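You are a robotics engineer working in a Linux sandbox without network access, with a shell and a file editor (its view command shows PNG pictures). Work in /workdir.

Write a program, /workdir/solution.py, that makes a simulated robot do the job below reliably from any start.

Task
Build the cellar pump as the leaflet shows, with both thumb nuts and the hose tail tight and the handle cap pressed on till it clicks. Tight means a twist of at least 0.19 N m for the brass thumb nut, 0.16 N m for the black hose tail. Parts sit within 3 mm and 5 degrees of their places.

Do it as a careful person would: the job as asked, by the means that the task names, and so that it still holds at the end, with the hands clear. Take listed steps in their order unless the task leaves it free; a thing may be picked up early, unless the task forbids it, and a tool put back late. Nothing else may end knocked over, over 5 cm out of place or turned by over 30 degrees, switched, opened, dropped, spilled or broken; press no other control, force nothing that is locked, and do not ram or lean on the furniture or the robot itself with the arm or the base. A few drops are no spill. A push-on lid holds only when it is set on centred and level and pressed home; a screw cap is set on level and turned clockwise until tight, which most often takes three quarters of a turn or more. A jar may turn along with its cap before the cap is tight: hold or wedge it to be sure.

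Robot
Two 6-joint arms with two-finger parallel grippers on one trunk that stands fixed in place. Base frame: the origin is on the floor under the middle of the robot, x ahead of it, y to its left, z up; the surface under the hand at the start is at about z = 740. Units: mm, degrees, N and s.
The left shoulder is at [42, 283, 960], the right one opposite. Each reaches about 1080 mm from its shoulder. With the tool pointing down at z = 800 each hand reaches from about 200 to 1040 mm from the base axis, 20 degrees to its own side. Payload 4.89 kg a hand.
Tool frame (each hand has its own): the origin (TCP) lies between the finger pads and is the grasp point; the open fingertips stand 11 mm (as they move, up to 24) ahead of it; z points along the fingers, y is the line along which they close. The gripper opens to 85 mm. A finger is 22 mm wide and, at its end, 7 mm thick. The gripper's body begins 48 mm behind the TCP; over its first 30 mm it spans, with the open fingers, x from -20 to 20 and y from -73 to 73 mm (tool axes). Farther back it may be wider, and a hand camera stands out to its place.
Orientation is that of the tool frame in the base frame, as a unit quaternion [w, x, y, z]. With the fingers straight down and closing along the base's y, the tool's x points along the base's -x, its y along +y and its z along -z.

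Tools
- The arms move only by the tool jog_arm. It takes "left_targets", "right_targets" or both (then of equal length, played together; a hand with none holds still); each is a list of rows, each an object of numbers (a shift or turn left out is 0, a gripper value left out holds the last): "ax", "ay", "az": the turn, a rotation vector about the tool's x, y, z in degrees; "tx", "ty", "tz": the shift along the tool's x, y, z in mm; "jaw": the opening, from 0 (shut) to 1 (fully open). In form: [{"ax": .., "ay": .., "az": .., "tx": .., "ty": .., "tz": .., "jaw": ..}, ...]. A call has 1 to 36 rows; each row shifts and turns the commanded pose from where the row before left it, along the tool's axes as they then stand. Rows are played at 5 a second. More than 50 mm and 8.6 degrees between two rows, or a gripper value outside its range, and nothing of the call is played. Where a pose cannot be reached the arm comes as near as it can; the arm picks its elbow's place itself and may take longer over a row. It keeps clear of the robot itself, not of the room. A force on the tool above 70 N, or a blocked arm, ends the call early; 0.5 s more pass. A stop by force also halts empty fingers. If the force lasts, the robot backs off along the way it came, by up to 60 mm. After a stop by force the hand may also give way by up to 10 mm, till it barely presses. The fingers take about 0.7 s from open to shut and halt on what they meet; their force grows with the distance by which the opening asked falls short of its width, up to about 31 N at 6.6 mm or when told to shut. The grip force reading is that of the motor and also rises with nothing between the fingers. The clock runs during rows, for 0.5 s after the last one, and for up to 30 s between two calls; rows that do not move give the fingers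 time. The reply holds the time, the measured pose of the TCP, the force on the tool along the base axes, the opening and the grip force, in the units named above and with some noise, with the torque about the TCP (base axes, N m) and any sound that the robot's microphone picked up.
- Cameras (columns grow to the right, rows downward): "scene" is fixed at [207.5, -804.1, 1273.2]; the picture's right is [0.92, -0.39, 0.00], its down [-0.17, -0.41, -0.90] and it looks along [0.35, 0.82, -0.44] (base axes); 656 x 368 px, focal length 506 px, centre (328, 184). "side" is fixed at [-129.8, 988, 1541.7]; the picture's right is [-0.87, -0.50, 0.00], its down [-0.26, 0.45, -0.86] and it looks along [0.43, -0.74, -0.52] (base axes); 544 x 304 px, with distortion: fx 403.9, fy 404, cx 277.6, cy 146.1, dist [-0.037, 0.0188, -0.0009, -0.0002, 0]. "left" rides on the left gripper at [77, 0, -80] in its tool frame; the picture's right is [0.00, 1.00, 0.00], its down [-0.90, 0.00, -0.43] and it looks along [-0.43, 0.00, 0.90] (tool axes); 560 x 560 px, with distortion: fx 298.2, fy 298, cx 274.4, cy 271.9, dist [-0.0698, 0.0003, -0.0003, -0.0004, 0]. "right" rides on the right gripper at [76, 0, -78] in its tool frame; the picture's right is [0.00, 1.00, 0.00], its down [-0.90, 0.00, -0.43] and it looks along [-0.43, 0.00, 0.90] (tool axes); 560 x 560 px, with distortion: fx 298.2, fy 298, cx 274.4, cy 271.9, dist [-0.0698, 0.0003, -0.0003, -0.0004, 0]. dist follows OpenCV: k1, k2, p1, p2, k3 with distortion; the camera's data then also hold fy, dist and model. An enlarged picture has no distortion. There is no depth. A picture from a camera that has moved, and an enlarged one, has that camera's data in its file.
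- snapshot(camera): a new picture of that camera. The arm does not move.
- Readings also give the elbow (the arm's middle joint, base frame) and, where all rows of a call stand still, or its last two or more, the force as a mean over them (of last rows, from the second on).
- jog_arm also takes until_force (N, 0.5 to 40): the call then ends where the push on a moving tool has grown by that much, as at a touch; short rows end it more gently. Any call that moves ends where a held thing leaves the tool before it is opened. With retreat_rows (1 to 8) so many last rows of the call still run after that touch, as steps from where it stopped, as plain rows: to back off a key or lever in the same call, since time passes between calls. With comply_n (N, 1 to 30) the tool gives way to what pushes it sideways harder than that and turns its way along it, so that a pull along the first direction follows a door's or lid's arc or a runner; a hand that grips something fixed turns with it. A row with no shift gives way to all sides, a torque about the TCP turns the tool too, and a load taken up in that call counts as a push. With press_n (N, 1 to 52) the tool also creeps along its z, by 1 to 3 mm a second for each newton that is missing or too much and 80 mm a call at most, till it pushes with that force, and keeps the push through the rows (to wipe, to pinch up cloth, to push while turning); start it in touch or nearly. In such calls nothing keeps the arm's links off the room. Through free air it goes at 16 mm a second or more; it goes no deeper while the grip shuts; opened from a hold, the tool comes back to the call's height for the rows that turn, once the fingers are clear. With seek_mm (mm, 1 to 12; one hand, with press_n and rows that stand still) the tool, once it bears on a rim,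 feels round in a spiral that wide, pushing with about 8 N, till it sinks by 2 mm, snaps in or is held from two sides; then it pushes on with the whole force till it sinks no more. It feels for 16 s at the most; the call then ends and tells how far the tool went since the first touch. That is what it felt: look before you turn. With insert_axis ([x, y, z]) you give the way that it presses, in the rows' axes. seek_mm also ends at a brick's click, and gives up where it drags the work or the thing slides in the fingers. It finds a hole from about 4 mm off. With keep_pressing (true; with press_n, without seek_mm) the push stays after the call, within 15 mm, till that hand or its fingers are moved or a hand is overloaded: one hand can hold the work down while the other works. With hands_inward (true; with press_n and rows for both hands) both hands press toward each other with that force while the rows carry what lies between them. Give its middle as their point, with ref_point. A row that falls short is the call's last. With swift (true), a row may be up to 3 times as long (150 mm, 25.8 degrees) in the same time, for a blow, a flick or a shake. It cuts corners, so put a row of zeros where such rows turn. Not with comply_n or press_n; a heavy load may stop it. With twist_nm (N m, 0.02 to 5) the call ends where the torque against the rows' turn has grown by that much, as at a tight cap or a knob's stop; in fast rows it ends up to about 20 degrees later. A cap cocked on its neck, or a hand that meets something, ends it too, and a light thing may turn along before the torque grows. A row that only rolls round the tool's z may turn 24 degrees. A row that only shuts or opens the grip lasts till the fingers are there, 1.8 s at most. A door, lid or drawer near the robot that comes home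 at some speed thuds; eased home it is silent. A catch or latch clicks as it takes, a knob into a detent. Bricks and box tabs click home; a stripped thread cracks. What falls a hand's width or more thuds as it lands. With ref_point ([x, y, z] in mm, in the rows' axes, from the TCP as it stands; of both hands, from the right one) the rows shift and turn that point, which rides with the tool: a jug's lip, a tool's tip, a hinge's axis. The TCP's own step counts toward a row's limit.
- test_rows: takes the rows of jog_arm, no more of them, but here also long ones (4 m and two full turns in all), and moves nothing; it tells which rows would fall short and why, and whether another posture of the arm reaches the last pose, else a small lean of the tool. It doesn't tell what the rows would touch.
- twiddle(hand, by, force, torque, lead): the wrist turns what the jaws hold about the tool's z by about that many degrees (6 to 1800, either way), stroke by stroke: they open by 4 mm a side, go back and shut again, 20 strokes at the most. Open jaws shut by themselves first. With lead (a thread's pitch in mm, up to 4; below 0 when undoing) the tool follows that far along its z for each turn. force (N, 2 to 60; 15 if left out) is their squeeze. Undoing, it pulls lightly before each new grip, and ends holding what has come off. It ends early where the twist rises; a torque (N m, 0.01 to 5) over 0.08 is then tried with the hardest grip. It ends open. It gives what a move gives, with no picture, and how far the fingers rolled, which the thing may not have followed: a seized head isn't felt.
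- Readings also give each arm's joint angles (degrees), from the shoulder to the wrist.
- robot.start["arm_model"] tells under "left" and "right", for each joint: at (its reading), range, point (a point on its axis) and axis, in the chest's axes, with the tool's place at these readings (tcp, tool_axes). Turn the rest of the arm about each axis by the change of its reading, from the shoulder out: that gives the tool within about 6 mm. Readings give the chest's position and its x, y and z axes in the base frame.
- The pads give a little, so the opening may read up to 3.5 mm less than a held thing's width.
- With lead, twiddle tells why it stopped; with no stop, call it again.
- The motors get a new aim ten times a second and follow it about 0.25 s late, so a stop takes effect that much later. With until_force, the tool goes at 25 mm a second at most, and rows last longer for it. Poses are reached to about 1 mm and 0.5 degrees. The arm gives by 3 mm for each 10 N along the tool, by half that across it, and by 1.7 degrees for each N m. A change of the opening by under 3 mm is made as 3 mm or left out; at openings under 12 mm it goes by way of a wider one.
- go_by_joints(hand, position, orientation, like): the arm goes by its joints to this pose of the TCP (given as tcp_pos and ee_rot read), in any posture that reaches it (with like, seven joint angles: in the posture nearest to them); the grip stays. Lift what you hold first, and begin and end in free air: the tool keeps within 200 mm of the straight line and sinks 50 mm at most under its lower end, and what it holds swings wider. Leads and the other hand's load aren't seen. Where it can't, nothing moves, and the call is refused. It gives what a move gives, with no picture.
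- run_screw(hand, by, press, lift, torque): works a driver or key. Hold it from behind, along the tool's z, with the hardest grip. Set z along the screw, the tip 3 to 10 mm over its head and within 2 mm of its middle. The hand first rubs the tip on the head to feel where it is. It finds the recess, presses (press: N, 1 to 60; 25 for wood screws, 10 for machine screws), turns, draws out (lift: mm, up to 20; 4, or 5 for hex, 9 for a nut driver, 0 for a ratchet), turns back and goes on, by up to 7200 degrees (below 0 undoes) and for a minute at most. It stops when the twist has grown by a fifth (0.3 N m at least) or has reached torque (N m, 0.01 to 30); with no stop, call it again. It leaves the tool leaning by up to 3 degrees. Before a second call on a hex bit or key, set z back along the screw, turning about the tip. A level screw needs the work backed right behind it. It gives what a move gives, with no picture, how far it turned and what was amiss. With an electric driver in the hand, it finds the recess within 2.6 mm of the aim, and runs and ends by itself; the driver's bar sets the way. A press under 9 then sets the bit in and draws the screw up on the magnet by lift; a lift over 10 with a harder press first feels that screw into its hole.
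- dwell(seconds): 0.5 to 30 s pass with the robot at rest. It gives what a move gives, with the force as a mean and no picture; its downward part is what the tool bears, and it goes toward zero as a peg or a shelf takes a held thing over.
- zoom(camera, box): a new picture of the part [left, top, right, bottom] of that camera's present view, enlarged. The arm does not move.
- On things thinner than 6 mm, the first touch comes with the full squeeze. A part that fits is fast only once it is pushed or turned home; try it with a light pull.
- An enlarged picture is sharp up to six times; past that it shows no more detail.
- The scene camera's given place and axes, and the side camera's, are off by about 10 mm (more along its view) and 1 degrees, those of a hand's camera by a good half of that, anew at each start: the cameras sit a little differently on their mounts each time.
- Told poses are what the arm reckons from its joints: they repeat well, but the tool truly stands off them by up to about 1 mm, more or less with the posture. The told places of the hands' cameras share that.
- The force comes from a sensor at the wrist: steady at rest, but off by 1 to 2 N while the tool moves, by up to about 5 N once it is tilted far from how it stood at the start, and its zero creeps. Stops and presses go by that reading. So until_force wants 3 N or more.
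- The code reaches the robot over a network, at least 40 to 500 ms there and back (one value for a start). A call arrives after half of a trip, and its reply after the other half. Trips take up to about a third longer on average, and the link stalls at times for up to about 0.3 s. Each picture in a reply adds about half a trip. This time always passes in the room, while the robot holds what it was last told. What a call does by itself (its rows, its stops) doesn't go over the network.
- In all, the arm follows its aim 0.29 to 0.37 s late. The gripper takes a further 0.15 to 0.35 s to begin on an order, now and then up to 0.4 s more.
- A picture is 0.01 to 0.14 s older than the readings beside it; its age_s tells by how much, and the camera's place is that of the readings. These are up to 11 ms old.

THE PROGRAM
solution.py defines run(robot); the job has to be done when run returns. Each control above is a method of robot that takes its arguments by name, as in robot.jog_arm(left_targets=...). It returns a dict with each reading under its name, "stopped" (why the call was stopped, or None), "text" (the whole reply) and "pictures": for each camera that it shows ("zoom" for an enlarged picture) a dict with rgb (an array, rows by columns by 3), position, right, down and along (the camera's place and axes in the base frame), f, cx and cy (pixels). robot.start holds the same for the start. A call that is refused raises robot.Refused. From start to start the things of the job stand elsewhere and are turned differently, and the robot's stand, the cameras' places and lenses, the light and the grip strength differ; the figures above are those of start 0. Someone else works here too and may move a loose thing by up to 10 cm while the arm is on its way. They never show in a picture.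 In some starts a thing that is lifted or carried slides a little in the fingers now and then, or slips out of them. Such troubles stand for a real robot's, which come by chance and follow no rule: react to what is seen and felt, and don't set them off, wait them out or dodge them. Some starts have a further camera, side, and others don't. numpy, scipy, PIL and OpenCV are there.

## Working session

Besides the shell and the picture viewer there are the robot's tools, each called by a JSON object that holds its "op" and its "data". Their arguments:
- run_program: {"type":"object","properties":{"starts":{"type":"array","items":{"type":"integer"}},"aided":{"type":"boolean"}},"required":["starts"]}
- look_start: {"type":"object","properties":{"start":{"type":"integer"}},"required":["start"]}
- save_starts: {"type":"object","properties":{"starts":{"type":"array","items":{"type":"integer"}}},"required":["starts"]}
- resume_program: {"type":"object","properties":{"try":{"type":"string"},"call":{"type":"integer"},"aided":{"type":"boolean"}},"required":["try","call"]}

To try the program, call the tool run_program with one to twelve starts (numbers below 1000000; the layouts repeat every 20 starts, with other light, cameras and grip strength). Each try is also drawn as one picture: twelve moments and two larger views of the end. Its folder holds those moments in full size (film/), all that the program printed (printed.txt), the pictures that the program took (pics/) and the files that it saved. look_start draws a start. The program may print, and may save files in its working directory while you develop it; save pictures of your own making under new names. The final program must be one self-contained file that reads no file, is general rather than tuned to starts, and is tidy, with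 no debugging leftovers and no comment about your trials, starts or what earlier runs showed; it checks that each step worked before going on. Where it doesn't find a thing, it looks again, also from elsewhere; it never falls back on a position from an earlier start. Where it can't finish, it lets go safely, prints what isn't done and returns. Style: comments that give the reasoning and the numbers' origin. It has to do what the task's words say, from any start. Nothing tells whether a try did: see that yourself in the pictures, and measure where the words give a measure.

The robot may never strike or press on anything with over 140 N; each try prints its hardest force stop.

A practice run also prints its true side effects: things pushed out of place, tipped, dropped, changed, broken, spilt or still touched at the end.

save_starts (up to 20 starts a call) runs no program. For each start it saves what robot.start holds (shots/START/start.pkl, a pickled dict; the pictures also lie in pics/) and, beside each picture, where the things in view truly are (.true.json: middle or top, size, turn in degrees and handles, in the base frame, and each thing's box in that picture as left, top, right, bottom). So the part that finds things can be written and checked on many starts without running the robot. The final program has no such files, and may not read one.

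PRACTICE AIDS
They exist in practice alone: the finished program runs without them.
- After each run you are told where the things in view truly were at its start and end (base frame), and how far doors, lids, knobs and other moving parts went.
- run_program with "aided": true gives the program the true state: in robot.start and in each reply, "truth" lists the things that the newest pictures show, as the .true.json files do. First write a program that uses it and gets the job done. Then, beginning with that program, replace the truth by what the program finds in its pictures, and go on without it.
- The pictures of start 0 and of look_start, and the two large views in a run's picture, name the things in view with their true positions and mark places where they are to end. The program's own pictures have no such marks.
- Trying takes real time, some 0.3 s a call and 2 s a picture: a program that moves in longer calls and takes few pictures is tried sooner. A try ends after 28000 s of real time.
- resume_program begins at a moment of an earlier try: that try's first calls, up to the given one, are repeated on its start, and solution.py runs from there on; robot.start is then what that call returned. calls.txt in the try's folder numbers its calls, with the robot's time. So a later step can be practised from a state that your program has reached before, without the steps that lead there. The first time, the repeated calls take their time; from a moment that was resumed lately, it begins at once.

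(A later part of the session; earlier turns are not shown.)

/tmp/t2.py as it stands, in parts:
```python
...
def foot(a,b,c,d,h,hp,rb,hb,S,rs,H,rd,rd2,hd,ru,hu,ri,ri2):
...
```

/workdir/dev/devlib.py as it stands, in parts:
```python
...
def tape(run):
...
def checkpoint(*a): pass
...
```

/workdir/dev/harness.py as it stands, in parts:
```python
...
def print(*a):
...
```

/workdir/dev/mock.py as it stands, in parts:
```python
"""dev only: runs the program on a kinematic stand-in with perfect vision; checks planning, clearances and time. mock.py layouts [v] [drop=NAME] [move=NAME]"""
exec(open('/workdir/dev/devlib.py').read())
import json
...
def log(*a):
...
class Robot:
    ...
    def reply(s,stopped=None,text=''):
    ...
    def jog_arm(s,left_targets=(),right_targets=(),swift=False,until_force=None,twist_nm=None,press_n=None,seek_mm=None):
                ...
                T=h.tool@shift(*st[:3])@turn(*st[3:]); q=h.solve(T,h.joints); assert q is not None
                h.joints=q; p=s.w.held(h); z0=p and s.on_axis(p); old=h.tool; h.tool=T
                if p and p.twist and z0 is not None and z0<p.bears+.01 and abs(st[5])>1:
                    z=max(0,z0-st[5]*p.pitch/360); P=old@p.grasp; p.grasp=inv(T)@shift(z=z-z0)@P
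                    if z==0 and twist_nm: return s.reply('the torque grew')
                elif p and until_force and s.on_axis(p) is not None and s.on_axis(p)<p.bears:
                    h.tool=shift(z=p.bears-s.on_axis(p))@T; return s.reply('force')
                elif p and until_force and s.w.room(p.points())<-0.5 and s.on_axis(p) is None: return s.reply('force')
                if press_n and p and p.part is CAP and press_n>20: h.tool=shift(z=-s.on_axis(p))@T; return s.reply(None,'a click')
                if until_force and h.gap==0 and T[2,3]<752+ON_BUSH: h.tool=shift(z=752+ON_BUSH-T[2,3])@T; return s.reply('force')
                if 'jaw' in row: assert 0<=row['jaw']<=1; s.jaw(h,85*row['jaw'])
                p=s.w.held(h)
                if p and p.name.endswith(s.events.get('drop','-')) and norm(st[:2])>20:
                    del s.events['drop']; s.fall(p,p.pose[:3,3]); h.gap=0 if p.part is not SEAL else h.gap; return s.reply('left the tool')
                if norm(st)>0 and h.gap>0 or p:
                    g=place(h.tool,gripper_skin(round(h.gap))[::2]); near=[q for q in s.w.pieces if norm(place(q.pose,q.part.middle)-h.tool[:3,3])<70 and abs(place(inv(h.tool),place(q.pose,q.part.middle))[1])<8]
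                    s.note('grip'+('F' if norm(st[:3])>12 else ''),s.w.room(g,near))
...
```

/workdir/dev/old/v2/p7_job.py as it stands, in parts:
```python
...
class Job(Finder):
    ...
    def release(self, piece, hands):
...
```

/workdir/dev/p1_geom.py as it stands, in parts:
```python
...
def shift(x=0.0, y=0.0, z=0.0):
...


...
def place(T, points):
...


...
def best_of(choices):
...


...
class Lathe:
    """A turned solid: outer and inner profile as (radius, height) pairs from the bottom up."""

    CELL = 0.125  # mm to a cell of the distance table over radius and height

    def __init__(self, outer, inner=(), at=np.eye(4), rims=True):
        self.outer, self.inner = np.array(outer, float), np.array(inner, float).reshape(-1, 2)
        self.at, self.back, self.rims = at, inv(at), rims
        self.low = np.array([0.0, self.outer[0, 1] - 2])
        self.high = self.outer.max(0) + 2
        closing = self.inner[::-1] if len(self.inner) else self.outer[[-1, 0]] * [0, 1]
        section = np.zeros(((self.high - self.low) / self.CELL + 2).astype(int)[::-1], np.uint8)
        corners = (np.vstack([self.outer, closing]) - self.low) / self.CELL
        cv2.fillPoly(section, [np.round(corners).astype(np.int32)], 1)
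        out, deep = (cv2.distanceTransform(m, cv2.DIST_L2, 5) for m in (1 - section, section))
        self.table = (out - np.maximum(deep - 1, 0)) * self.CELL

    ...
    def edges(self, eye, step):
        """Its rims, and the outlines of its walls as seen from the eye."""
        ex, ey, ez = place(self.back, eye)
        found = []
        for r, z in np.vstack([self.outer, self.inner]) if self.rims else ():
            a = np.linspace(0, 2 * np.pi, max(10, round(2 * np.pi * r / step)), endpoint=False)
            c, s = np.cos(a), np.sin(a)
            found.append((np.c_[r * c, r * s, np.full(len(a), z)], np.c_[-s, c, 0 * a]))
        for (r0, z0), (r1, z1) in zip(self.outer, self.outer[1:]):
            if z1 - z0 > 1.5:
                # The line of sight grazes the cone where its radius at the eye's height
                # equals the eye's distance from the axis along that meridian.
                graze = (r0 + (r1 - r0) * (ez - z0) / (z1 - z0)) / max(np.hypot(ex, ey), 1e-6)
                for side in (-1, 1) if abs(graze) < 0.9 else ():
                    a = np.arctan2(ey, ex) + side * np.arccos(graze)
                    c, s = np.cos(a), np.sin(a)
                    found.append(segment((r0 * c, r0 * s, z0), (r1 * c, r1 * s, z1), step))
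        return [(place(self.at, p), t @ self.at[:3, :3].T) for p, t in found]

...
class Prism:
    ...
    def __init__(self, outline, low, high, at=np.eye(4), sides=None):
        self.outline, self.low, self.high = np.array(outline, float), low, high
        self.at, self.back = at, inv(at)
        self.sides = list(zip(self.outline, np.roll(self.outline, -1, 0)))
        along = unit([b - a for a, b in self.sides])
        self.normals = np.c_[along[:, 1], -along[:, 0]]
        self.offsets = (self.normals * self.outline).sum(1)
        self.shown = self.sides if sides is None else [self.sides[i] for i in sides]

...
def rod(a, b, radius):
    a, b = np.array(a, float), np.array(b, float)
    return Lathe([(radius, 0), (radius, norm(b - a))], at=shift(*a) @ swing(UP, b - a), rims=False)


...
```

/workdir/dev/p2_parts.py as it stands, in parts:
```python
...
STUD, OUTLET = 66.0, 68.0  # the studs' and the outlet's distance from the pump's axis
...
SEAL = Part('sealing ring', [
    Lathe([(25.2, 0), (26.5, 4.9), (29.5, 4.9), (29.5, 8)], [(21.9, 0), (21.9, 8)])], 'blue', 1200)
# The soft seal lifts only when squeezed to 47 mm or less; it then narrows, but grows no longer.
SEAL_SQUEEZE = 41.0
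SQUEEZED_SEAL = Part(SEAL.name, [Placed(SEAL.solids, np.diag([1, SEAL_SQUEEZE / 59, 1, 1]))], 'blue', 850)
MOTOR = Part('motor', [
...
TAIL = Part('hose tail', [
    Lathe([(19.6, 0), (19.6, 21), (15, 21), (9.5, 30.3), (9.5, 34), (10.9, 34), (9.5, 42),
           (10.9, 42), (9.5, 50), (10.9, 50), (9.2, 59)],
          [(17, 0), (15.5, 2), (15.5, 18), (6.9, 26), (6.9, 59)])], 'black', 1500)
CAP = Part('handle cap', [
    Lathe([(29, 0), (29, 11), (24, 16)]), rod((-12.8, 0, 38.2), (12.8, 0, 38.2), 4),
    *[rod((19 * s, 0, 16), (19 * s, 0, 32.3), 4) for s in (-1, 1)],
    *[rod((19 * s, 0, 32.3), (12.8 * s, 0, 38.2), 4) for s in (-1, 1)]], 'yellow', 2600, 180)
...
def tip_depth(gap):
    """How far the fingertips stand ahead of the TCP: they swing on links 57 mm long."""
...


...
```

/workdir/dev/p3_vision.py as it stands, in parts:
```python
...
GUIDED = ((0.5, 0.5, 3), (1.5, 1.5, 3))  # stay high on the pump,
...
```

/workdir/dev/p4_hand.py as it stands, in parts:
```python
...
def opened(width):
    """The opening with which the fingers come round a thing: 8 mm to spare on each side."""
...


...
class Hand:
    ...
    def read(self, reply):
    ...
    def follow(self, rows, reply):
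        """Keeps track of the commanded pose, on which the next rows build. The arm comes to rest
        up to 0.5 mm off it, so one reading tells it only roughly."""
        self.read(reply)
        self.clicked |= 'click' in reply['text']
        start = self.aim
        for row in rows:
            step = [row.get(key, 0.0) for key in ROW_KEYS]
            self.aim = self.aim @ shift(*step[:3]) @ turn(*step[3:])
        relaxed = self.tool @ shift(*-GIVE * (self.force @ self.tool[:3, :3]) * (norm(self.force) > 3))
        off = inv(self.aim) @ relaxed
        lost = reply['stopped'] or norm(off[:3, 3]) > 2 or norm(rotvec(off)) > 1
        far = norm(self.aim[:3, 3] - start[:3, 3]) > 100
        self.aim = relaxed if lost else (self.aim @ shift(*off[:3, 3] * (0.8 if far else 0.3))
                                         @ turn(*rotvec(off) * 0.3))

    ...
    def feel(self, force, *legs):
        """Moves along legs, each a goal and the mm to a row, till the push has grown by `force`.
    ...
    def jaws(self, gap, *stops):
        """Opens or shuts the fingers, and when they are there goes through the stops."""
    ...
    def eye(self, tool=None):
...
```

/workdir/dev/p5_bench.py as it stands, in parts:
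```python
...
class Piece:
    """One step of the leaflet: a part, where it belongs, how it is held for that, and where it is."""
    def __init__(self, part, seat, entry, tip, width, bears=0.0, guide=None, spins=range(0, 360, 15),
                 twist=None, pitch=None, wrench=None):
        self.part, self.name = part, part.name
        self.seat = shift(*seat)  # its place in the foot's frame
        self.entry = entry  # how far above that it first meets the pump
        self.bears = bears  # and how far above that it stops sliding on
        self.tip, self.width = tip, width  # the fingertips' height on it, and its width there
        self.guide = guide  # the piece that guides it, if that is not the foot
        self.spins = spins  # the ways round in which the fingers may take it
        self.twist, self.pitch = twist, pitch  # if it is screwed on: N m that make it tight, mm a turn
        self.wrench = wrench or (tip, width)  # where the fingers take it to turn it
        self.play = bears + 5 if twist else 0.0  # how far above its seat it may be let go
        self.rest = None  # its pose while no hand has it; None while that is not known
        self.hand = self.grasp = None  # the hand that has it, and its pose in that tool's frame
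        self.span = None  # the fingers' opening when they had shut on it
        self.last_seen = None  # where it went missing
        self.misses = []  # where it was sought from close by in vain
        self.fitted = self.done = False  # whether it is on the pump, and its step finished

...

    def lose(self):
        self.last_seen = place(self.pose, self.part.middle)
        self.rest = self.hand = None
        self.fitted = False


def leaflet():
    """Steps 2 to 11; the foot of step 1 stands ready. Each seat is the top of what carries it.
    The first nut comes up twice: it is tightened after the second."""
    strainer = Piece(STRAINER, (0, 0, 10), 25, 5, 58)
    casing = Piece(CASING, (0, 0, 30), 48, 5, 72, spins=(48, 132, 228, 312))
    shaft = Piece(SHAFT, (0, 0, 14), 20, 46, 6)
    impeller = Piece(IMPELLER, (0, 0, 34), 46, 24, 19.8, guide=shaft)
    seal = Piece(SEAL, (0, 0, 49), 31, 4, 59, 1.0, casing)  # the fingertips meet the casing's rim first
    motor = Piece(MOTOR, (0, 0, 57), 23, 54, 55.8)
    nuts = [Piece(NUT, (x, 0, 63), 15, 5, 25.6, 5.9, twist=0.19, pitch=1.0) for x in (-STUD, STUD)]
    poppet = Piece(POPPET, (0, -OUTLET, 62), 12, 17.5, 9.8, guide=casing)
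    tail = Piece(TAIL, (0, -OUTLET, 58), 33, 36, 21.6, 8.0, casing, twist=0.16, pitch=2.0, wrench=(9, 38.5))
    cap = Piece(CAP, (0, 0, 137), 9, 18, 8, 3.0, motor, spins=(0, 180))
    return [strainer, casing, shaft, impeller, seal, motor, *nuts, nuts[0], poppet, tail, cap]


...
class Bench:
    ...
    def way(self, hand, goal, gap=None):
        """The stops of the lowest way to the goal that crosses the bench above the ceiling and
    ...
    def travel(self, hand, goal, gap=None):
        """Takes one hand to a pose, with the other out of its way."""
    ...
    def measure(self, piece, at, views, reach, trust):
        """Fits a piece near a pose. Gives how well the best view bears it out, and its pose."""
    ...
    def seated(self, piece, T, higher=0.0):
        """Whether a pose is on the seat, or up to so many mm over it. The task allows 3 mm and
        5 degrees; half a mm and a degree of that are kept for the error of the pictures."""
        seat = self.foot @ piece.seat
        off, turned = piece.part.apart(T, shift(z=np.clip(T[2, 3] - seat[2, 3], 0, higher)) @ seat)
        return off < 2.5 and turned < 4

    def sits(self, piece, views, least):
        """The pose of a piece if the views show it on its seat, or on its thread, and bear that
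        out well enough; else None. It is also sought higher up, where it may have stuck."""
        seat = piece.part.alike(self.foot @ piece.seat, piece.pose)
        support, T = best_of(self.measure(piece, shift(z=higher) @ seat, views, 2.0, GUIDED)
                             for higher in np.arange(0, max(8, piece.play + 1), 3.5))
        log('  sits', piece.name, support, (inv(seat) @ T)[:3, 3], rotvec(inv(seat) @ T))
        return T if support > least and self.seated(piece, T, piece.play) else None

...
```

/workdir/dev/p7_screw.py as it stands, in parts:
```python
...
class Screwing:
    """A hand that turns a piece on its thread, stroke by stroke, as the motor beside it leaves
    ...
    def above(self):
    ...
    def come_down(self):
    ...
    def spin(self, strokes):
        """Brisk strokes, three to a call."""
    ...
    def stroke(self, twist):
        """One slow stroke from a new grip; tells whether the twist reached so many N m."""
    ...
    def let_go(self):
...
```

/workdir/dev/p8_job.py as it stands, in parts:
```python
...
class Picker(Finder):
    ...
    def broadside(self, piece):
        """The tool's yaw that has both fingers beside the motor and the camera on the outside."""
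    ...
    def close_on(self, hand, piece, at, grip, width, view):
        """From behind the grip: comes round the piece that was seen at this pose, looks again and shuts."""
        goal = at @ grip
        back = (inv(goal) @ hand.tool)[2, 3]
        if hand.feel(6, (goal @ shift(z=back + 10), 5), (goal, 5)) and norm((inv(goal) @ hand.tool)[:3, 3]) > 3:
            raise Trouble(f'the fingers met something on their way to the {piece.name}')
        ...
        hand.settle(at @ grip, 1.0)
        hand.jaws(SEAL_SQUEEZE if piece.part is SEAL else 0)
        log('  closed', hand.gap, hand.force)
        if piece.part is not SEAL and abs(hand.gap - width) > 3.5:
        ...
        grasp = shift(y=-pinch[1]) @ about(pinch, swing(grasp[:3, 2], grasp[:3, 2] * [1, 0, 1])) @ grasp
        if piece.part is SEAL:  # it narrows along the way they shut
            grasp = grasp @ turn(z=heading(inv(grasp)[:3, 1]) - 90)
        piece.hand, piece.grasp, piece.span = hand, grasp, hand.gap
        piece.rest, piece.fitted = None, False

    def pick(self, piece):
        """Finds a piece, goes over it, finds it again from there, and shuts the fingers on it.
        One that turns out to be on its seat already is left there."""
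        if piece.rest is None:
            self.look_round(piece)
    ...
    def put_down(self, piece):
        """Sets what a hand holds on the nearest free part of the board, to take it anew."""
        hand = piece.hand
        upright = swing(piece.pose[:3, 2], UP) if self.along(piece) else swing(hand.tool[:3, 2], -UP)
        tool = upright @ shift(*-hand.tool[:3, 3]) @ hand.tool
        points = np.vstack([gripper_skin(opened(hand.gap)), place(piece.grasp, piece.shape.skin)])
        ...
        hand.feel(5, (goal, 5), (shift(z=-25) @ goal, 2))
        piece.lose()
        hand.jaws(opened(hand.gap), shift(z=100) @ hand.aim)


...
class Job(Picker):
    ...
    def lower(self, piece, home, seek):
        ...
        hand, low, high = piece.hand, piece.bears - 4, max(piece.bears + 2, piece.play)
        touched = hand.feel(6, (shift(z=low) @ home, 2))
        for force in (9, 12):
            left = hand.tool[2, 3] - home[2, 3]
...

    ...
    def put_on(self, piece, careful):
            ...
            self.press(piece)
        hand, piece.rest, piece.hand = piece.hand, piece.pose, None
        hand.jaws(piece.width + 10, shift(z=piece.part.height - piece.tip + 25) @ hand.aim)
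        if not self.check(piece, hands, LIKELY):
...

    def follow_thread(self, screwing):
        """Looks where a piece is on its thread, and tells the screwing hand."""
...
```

View /tmp/v.png

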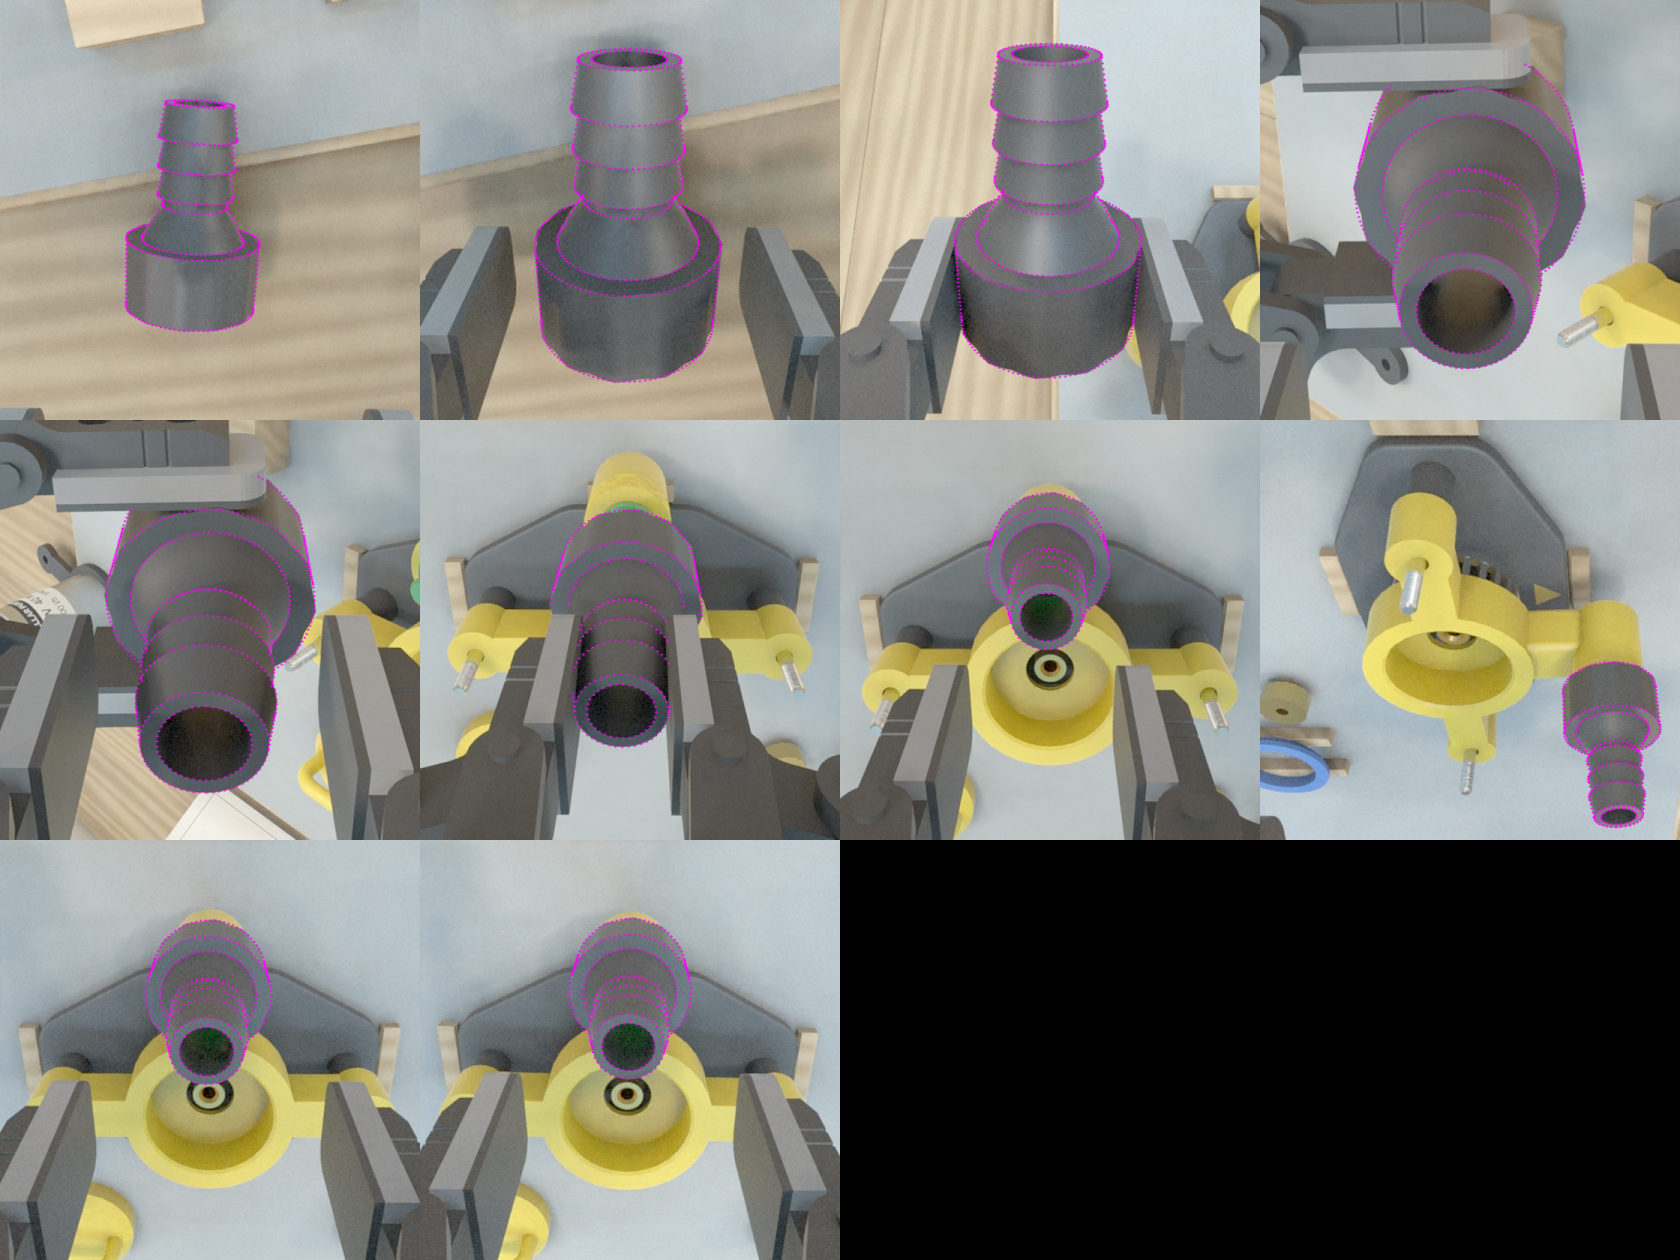

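```bash
cd /workdir/dev; python3 - <<'EOF'
exec(open('/workdir/dev/devlib.py').read())
t=tape('017_start0'); r=t[170][2]; print({k:v for k,v in r.items() if k not in('truth','text','pictures') and not k.startswith(('left','right','chest'))}); print(r['text'][-300:])
def sub(f,a,b,n=1):
    s=open(f).read(); assert s.count(a)>=1,(f,a); assert n!=1 or s.count(a)==1,(f,a,s.count(a)); open(f,'w').write(s.replace(a,b))
f='p1_geom.py'
sub(f,'''    """A turned solid: outer and inner profile as (radius, height) pairs from the bottom up."""''','''    """A turned solid: outer and inner profile as (radius, height) pairs from the bottom up.
    Its rims between the two `dull` heights do not show in pictures."""''')
sub(f,"at=np.eye(4), rims=True):","at=np.eye(4), dull=(0, 0)):")
sub(f,"""        self.at, self.back, self.rims = at, inv(at), rims
""","""        self.at, self.back = at, inv(at)
        self.rims = [(r, z) for r, z in np.vstack([self.outer, self.inner]) if not dull[0] < z < dull[1]]
""")
sub(f,"for r, z in np.vstack([self.outer, self.inner]) if self.rims else ():","for r, z in self.rims:")
sub(f,"rims=False)","dull=(-np.inf, np.inf))")
f='p2_parts.py'
sub(f,"""    Lathe([(19.6, 0), (19.6, 21), (15, 21), (9.5, 30.3), (9.5, 34), (10.9, 34), (9.5, 42),
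           (10.9, 42), (9.5, 50), (10.9, 50), (9.2, 59)],
          [(17, 0), (15.5, 2), (15.5, 18), (6.9, 26), (6.9, 59)])], 'black', 1500)""",
"""    Lathe([(19.6, 0), (19.6, 21), (15, 21), (9.35, 31), (9.35, 34), (10.95, 34), (9.35, 42),
           (10.95, 42), (9.35, 50), (10.95, 50), (9.35, 59)],
          [(17, 0), (15.5, 2), (15.5, 18), (6.9, 26), (6.9, 59)], dull=(25, 55))], 'black', 1500)""")
sub(f,"np.diag([1, SEAL_SQUEEZE / 59, 1, 1])","np.diag([1, (SEAL_SQUEEZE + 1.3) / 59, 1, 1])")
sub(f,"it then narrows, but grows no longer.","it then narrows, but grows no longer.\n# The fingers end 1.3 mm short of the opening that is asked.")
sub('p4_hand.py',"self.clicked |= 'click' in reply['text']","self.clicked |= any(sound in reply['text'].partition('heard:')[2] for sound in ('snap', 'click'))")
f='p5_bench.py'
sub(f,"seal = Piece(SEAL, (0, 0, 49), 31, 4, 59, 1.0, casing)  # the fingertips meet the casing's rim first","seal = Piece(SEAL, (0, 0, 49), 31, 4, 59, 5.0, casing)")
sub(f,"Piece(TAIL, (0, -OUTLET, 58), 33, 36, 21.6, 8.0, casing, twist=0.16, pitch=2.0, wrench=(9, 38.5))","Piece(TAIL, (0, -OUTLET, 60), 31, 36, 20.5, 7.5, casing, twist=0.16, pitch=2.5, wrench=(9, 39))")
sub(f,"Piece(CAP, (0, 0, 137), 9, 18, 8, 3.0, motor, spins=(0, 180))","Piece(CAP, (0, 0, 137), 9, 18, 8, 1.0, motor, spins=(0, 180))")
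sub(f,"""        support, T = best_of(self.measure(piece, shift(z=higher) @ seat, views, 2.0, GUIDED)
                             for higher in np.arange(0, max(8, piece.play + 1), 3.5))
""","""        fits = [self.measure(piece, shift(z=higher) @ seat, views, 2.0, GUIDED)
                for higher in np.arange(0, max(8, piece.play + 1), 3.5)]
        # Long straight edges fit at any height, so a pose off the seat has to fit clearly better.
        _, support, T = best_of((support + 0.1 * self.seated(piece, T, piece.play), support, T) for support, T in fits)
""")
sub(f,"""    def lose(self):
        self.last_seen = place(self.pose, self.part.middle)
        self.rest = self.hand = None
        self.fitted = False
""","""    def release(self):
        self.last_seen = place(self.pose, self.part.middle)
        self.rest, self.hand = self.pose, None

    def lose(self):
        self.release()
        self.rest, self.fitted = None, False
""")
sub(f,"self.last_seen = None  # where it went missing","self.last_seen = None  # where it was let go or went missing")
f='p8_job.py'
sub(f,"""        hand.jaws(SEAL_SQUEEZE if piece.part is SEAL else 0)
""","""        if piece.part is SEAL:  # halfway the hand rises by as much as the fingertips swing down
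            hand.jaws(52, shift(z=tip_depth(SEAL_SQUEEZE) - tip_depth(width)) @ hand.aim)
        hand.jaws(SEAL_SQUEEZE if piece.part is SEAL else 0)
""")
sub(f,"""        piece.lose()
        hand.jaws(opened(hand.gap), shift(z=100) @ hand.aim)""","""        piece.release()
        hand.jaws(opened(max(hand.gap, piece.width)), shift(z=100) @ hand.aim)""")
sub(f,"""        hand, piece.rest, piece.hand = piece.hand, piece.pose, None
""","""        hand = piece.hand
        piece.release()
""")
sub(f,"""        touched = hand.feel(6, (shift(z=low) @ home, 2))
""","""        if piece.part is SEAL:
            # A knock on the fingertips makes it spring out of them. So they stop 1.5 mm over the
            # casing's rim, which its flange is to lie on, and it drops the rest of the way.
            over = piece.bears + 1.5 - (piece.grasp[2, 3] - tip_depth(hand.gap))
            touched = hand.feel(4, (shift(z=over + 6) @ home, 4), (shift(z=over) @ home, 1.5))
            log('  lowered', touched, over, hand.tool[:3, 3] - home[:3, 3], hand.force, hand.gap)
            return not touched or hand.tool[2, 3] - home[2, 3] < over + 2
        touched = hand.feel(6, (shift(z=low) @ home, 2))
""")
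EOF
cat > y_test.py <<'EOF'
NAMES={'strainer ring':'slotted strainer ring','casing':'yellow pump casing','shaft':'white ceramic shaft','impeller':'red impeller','sealing ring':'blue sealing ring','motor':'pump motor','thumb nut':'brass thumb nut','valve poppet':'green valve poppet','hose tail':'black hose tail','handle cap':'yellow handle cap'}
def things(r):
    t=r.get('truth',[]); return t['things'] if isinstance(t,dict) else t
def show(robot,name):
    for t in things(robot.last):
        if t['name']==NAMES.get(name,name): log('   TRUTH',{k:v for k,v in t.items() if k not in('box','size')})
_Job=Job
class Job(_Job):
    def __init__(s,robot):
        _Job.__init__(s,robot)
        c=[t for t in things(robot.start) if t['name']=='slotted strainer ring'][0]['centre']
        s.kind={(598,178):'strip',(558,188):'nuts'}.get((round(c[0]),round(c[1])),'seal')
        s.steps=[s.steps[i] for i in {'seal':(0,1,2,3,4),'strip':(0,1,10),'nuts':(0,1,4,5,6,7,8)}[s.kind]]
        log(s.kind,c)
    def sits(s,piece,views,least):
        T=_Job.sits(s,piece,views,least); show(s.robot,piece.name); return T
    def measure_held(s,piece,*a):
        try: _Job.measure_held(s,piece,*a)
        finally: log('   believed',place(piece.pose,piece.part.middle)); show(s.robot,piece.name)
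    def seated(s,piece,T,higher=0.0):
        if piece.part is TAIL: return norm((T-s.foot@piece.seat)[:3,3])<12
        return _Job.seated(s,piece,T,higher)
    def screw_on(s,piece,tight):
        if piece.part is not TAIL: return _Job.screw_on(s,piece,tight)
        hand=min(s.hands,key=lambda hand: norm((hand.tool - piece.rest)[:3, 3])); w=Screwing(hand,piece,s.broadside(piece))
        def look():
            s.follow_thread(w); log('  EXP z',w.left+60); return w.left
        s.travel(hand,w.above(),w.width+10); z=look(); checkpoint(s,'tail_on'); w.come_down()
        for i in range(4): w.spin(3); look()
        for i in range(6):
            if w.stroke(0.19): break
        look()
        for tw in (0.3,0.4,0.5,0.65,0.8,1.0): w.stroke(tw); look()
        w.spin(1); look()
        w.let_go(); look()
ATTEMPTS=3
EOF
sed -i "s/return s.reply(None,'a click')/return s.reply(None,'heard: snap')/" mock.py
cd /workdir; python3 dev/mock.py 3 | tail; python3 dev/build.py
```

```text
{'stopped': None, 't': 390.8, 'heard': 'snap'}
ce: 30.6
right_joint angles: [28.5, 26.7, 0.0, 88.5, 114.9, 89.7, -60.4]
right_elbow: [224.0, -323.1, 1340.1]
right joints allow a turn about the tool's z of: [230.0, -110.0]
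chest position: [-0.5, -0.2, 960.0]
chest axes: [[1.0, 0.0, 0.0006], [0.0, 1.0, 0.0001], [-0.0006, -0.0001, 1.0]]
heard: snap
== layout 3
With the sealing ring: the sealing ring is not on its seat.
With the sealing ring: the sealing ring is not on its seat.
With the sealing ring: the sealing ring is not on its seat.
With the sealing ring: the sealing ring is not on its seat.
With the sealing ring: the sealing ring is not on its seat.
With the sealing ring: the sealing ring is not on its seat.
Stopped, as the sealing ring failed 6 times. Not done: sealing ring, motor, thumb nut, thumb nut, valve poppet, hose tail, handle cap
   t 434 [34, 27, 28, 27] calls 133 cpu 12 {'grip': (3.9, 195), 'bones/10': (30.1, 426), 'gripF': (18.2, 97), 'load': (30.0, 88), 'hands': (65.4, 363)} [0.0, 0.0, 0.0, 0.0, 8.3, None, None, None, None, None, None]
1954 lines
```

```bash
cd /workdir; ls -la . dev runs; wc -l dev/*.py
```

```text
.:
total 136
drwxr-xr-x  7 agent agent   4096 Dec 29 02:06 .
drwxr-xr-x 22 root  root    4096 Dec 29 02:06 ..
drwxr-xr-x  3 agent agent   4096 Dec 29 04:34 dev
drwxr-xr-x  2 agent agent   4096 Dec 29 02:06 pics
drwxr-xr-x 33 agent agent   4096 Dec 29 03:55 runs
drwxr-xr-x 22 agent agent   4096 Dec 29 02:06 shots
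-rw-r--r--  1 agent agent 100849 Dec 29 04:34 solution.py
drwxr-xr-x  3 agent agent   4096 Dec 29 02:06 start0

dev:
total 204
drwxr-xr-x 3 agent agent  4096 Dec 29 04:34 .
drwxr-xr-x 7 agent agent  4096 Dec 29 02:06 ..
-rw-r--r-- 1 agent agent  1276 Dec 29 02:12 build.py
-rw-r--r-- 1 agent agent  1434 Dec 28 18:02 cal5.pkl
-rw-r--r-- 1 agent agent  1571 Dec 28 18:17 cal6.pkl
-rw-r--r-- 1 agent agent  1571 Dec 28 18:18 cal7.pkl
-rw-r--r-- 1 agent agent  3600 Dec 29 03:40 devlib.py
-rw-r--r-- 1 agent agent  6926 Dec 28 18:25 dims.py
-rw-r--r-- 1 agent agent  1954 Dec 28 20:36 dims2.py
-rw-r--r-- 1 agent agent  4133 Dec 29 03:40 harness.py
-rw-r--r-- 1 agent agent   185 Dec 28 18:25 head.py
-rwxr-xr-x 1 agent agent   429 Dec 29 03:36 lg.sh
-rw-r--r-- 1 agent agent  3513 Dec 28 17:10 lib0.py
-rw-r--r-- 1 agent agent  8236 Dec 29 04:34 mock.py
-rw-r--r-- 1 agent agent   921 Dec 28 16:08 mont.py
drwxr-xr-x 5 agent agent  4096 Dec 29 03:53 old
-rw-r--r-- 1 agent agent  8817 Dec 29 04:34 p1_geom.py
-rw-r--r-- 1 agent agent  7896 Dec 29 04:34 p2_parts.py
-rw-r--r-- 1 agent agent 13742 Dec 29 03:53 p3_vision.py
-rw-r--r-- 1 agent agent 11296 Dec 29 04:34 p4_hand.py
-rw-r--r-- 1 agent agent 17339 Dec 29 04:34 p5_bench.py
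-rw-r--r-- 1 agent agent  8094 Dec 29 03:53 p6_find.py
-rw-r--r-- 1 agent agent  5187 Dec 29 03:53 p7_screw.py
-rw-r--r-- 1 agent agent 22026 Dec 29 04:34 p8_job.py
-rw-r--r-- 1 agent agent  1735 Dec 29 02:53 t_detect.py
-rw-r--r-- 1 agent agent  1432 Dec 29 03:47 t_find.py
-rw-r--r-- 1 agent agent  2077 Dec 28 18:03 x_arm.py
-rw-r--r-- 1 agent agent  2086 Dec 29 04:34 y_test.py

runs:
total 132
drwxr-xr-x 33 agent agent 4096 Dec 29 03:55 .
drwxr-xr-x  7 agent agent 4096 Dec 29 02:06 ..
drwxr-xr-x  2 agent agent 4096 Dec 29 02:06 002_start0
drwxr-xr-x  2 agent agent 4096 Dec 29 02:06 003_start0
drwxr-xr-x  2 agent agent 4096 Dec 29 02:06 004_start0
drwxr-xr-x  2 agent agent 4096 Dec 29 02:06 005_start4
drwxr-xr-x  2 agent agent 4096 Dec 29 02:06 006_start4
drwxr-xr-x  2 agent agent 4096 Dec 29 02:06 007_start4
drwxr-xr-x  2 agent agent 4096 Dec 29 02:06 008_start4
drwxr-xr-x  2 agent agent 4096 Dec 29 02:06 009_start4
drwxr-xr-x  2 agent agent 4096 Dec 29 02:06 010_start4
drwxr-xr-x  2 agent agent 4096 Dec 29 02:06 011_start4
drwxr-xr-x  2 agent agent 4096 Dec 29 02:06 012_start4
drwxr-xr-x  2 agent agent 4096 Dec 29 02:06 013_start4
drwxr-xr-x  2 agent agent 4096 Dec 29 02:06 014_start4
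drwxr-xr-x  4 agent agent 4096 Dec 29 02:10 015_start0
drwxr-xr-x  4 agent agent 4096 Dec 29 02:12 015_start10
drwxr-xr-x  4 agent agent 4096 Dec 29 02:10 015_start11
drwxr-xr-x  4 agent agent 4096 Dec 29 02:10 015_start12
drwxr-xr-x  4 agent agent 4096 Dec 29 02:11 015_start13
drwxr-xr-x  4 agent agent 4096 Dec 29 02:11 015_start16
drwxr-xr-x  4 agent agent 4096 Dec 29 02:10 015_start19
drwxr-xr-x  4 agent agent 4096 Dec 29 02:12 015_start2
drwxr-xr-x  4 agent agent 4096 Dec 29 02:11 015_start3
drwxr-xr-x  4 agent agent 4096 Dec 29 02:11 015_start5
drwxr-xr-x  4 agent agent 4096 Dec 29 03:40 016_start0
drwxr-xr-x  4 agent agent 4096 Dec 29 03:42 016_start10
drwxr-xr-x  4 agent agent 4096 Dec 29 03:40 016_start19
drwxr-xr-x  4 agent agent 4096 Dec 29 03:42 016_start3
drwxr-xr-x  4 agent agent 4096 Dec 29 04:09 017_start0
drwxr-xr-x  4 agent agent 4096 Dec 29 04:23 017_start10
drwxr-xr-x  4 agent agent 4096 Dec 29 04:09 017_start19
drwxr-xr-x  4 agent agent 4096 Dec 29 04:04 017_start3
    21 dev/build.py
    66 dev/devlib.py
   105 dev/dims.py
    30 dev/dims2.py
    83 dev/harness.py
     8 dev/head.py
    67 dev/lib0.py
   121 dev/mock.py
    17 dev/mont.py
   222 dev/p1_geom.py
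   141 dev/p2_parts.py
   246 dev/p3_vision.py
   230 dev/p4_hand.py
   326 dev/p5_bench.py
   137 dev/p6_find.py
   102 dev/p7_screw.py
   403 dev/p8_job.py
    29 dev/t_detect.py
    24 dev/t_find.py
    35 dev/x_arm.py
    36 dev/y_test.py
  2449 total
```

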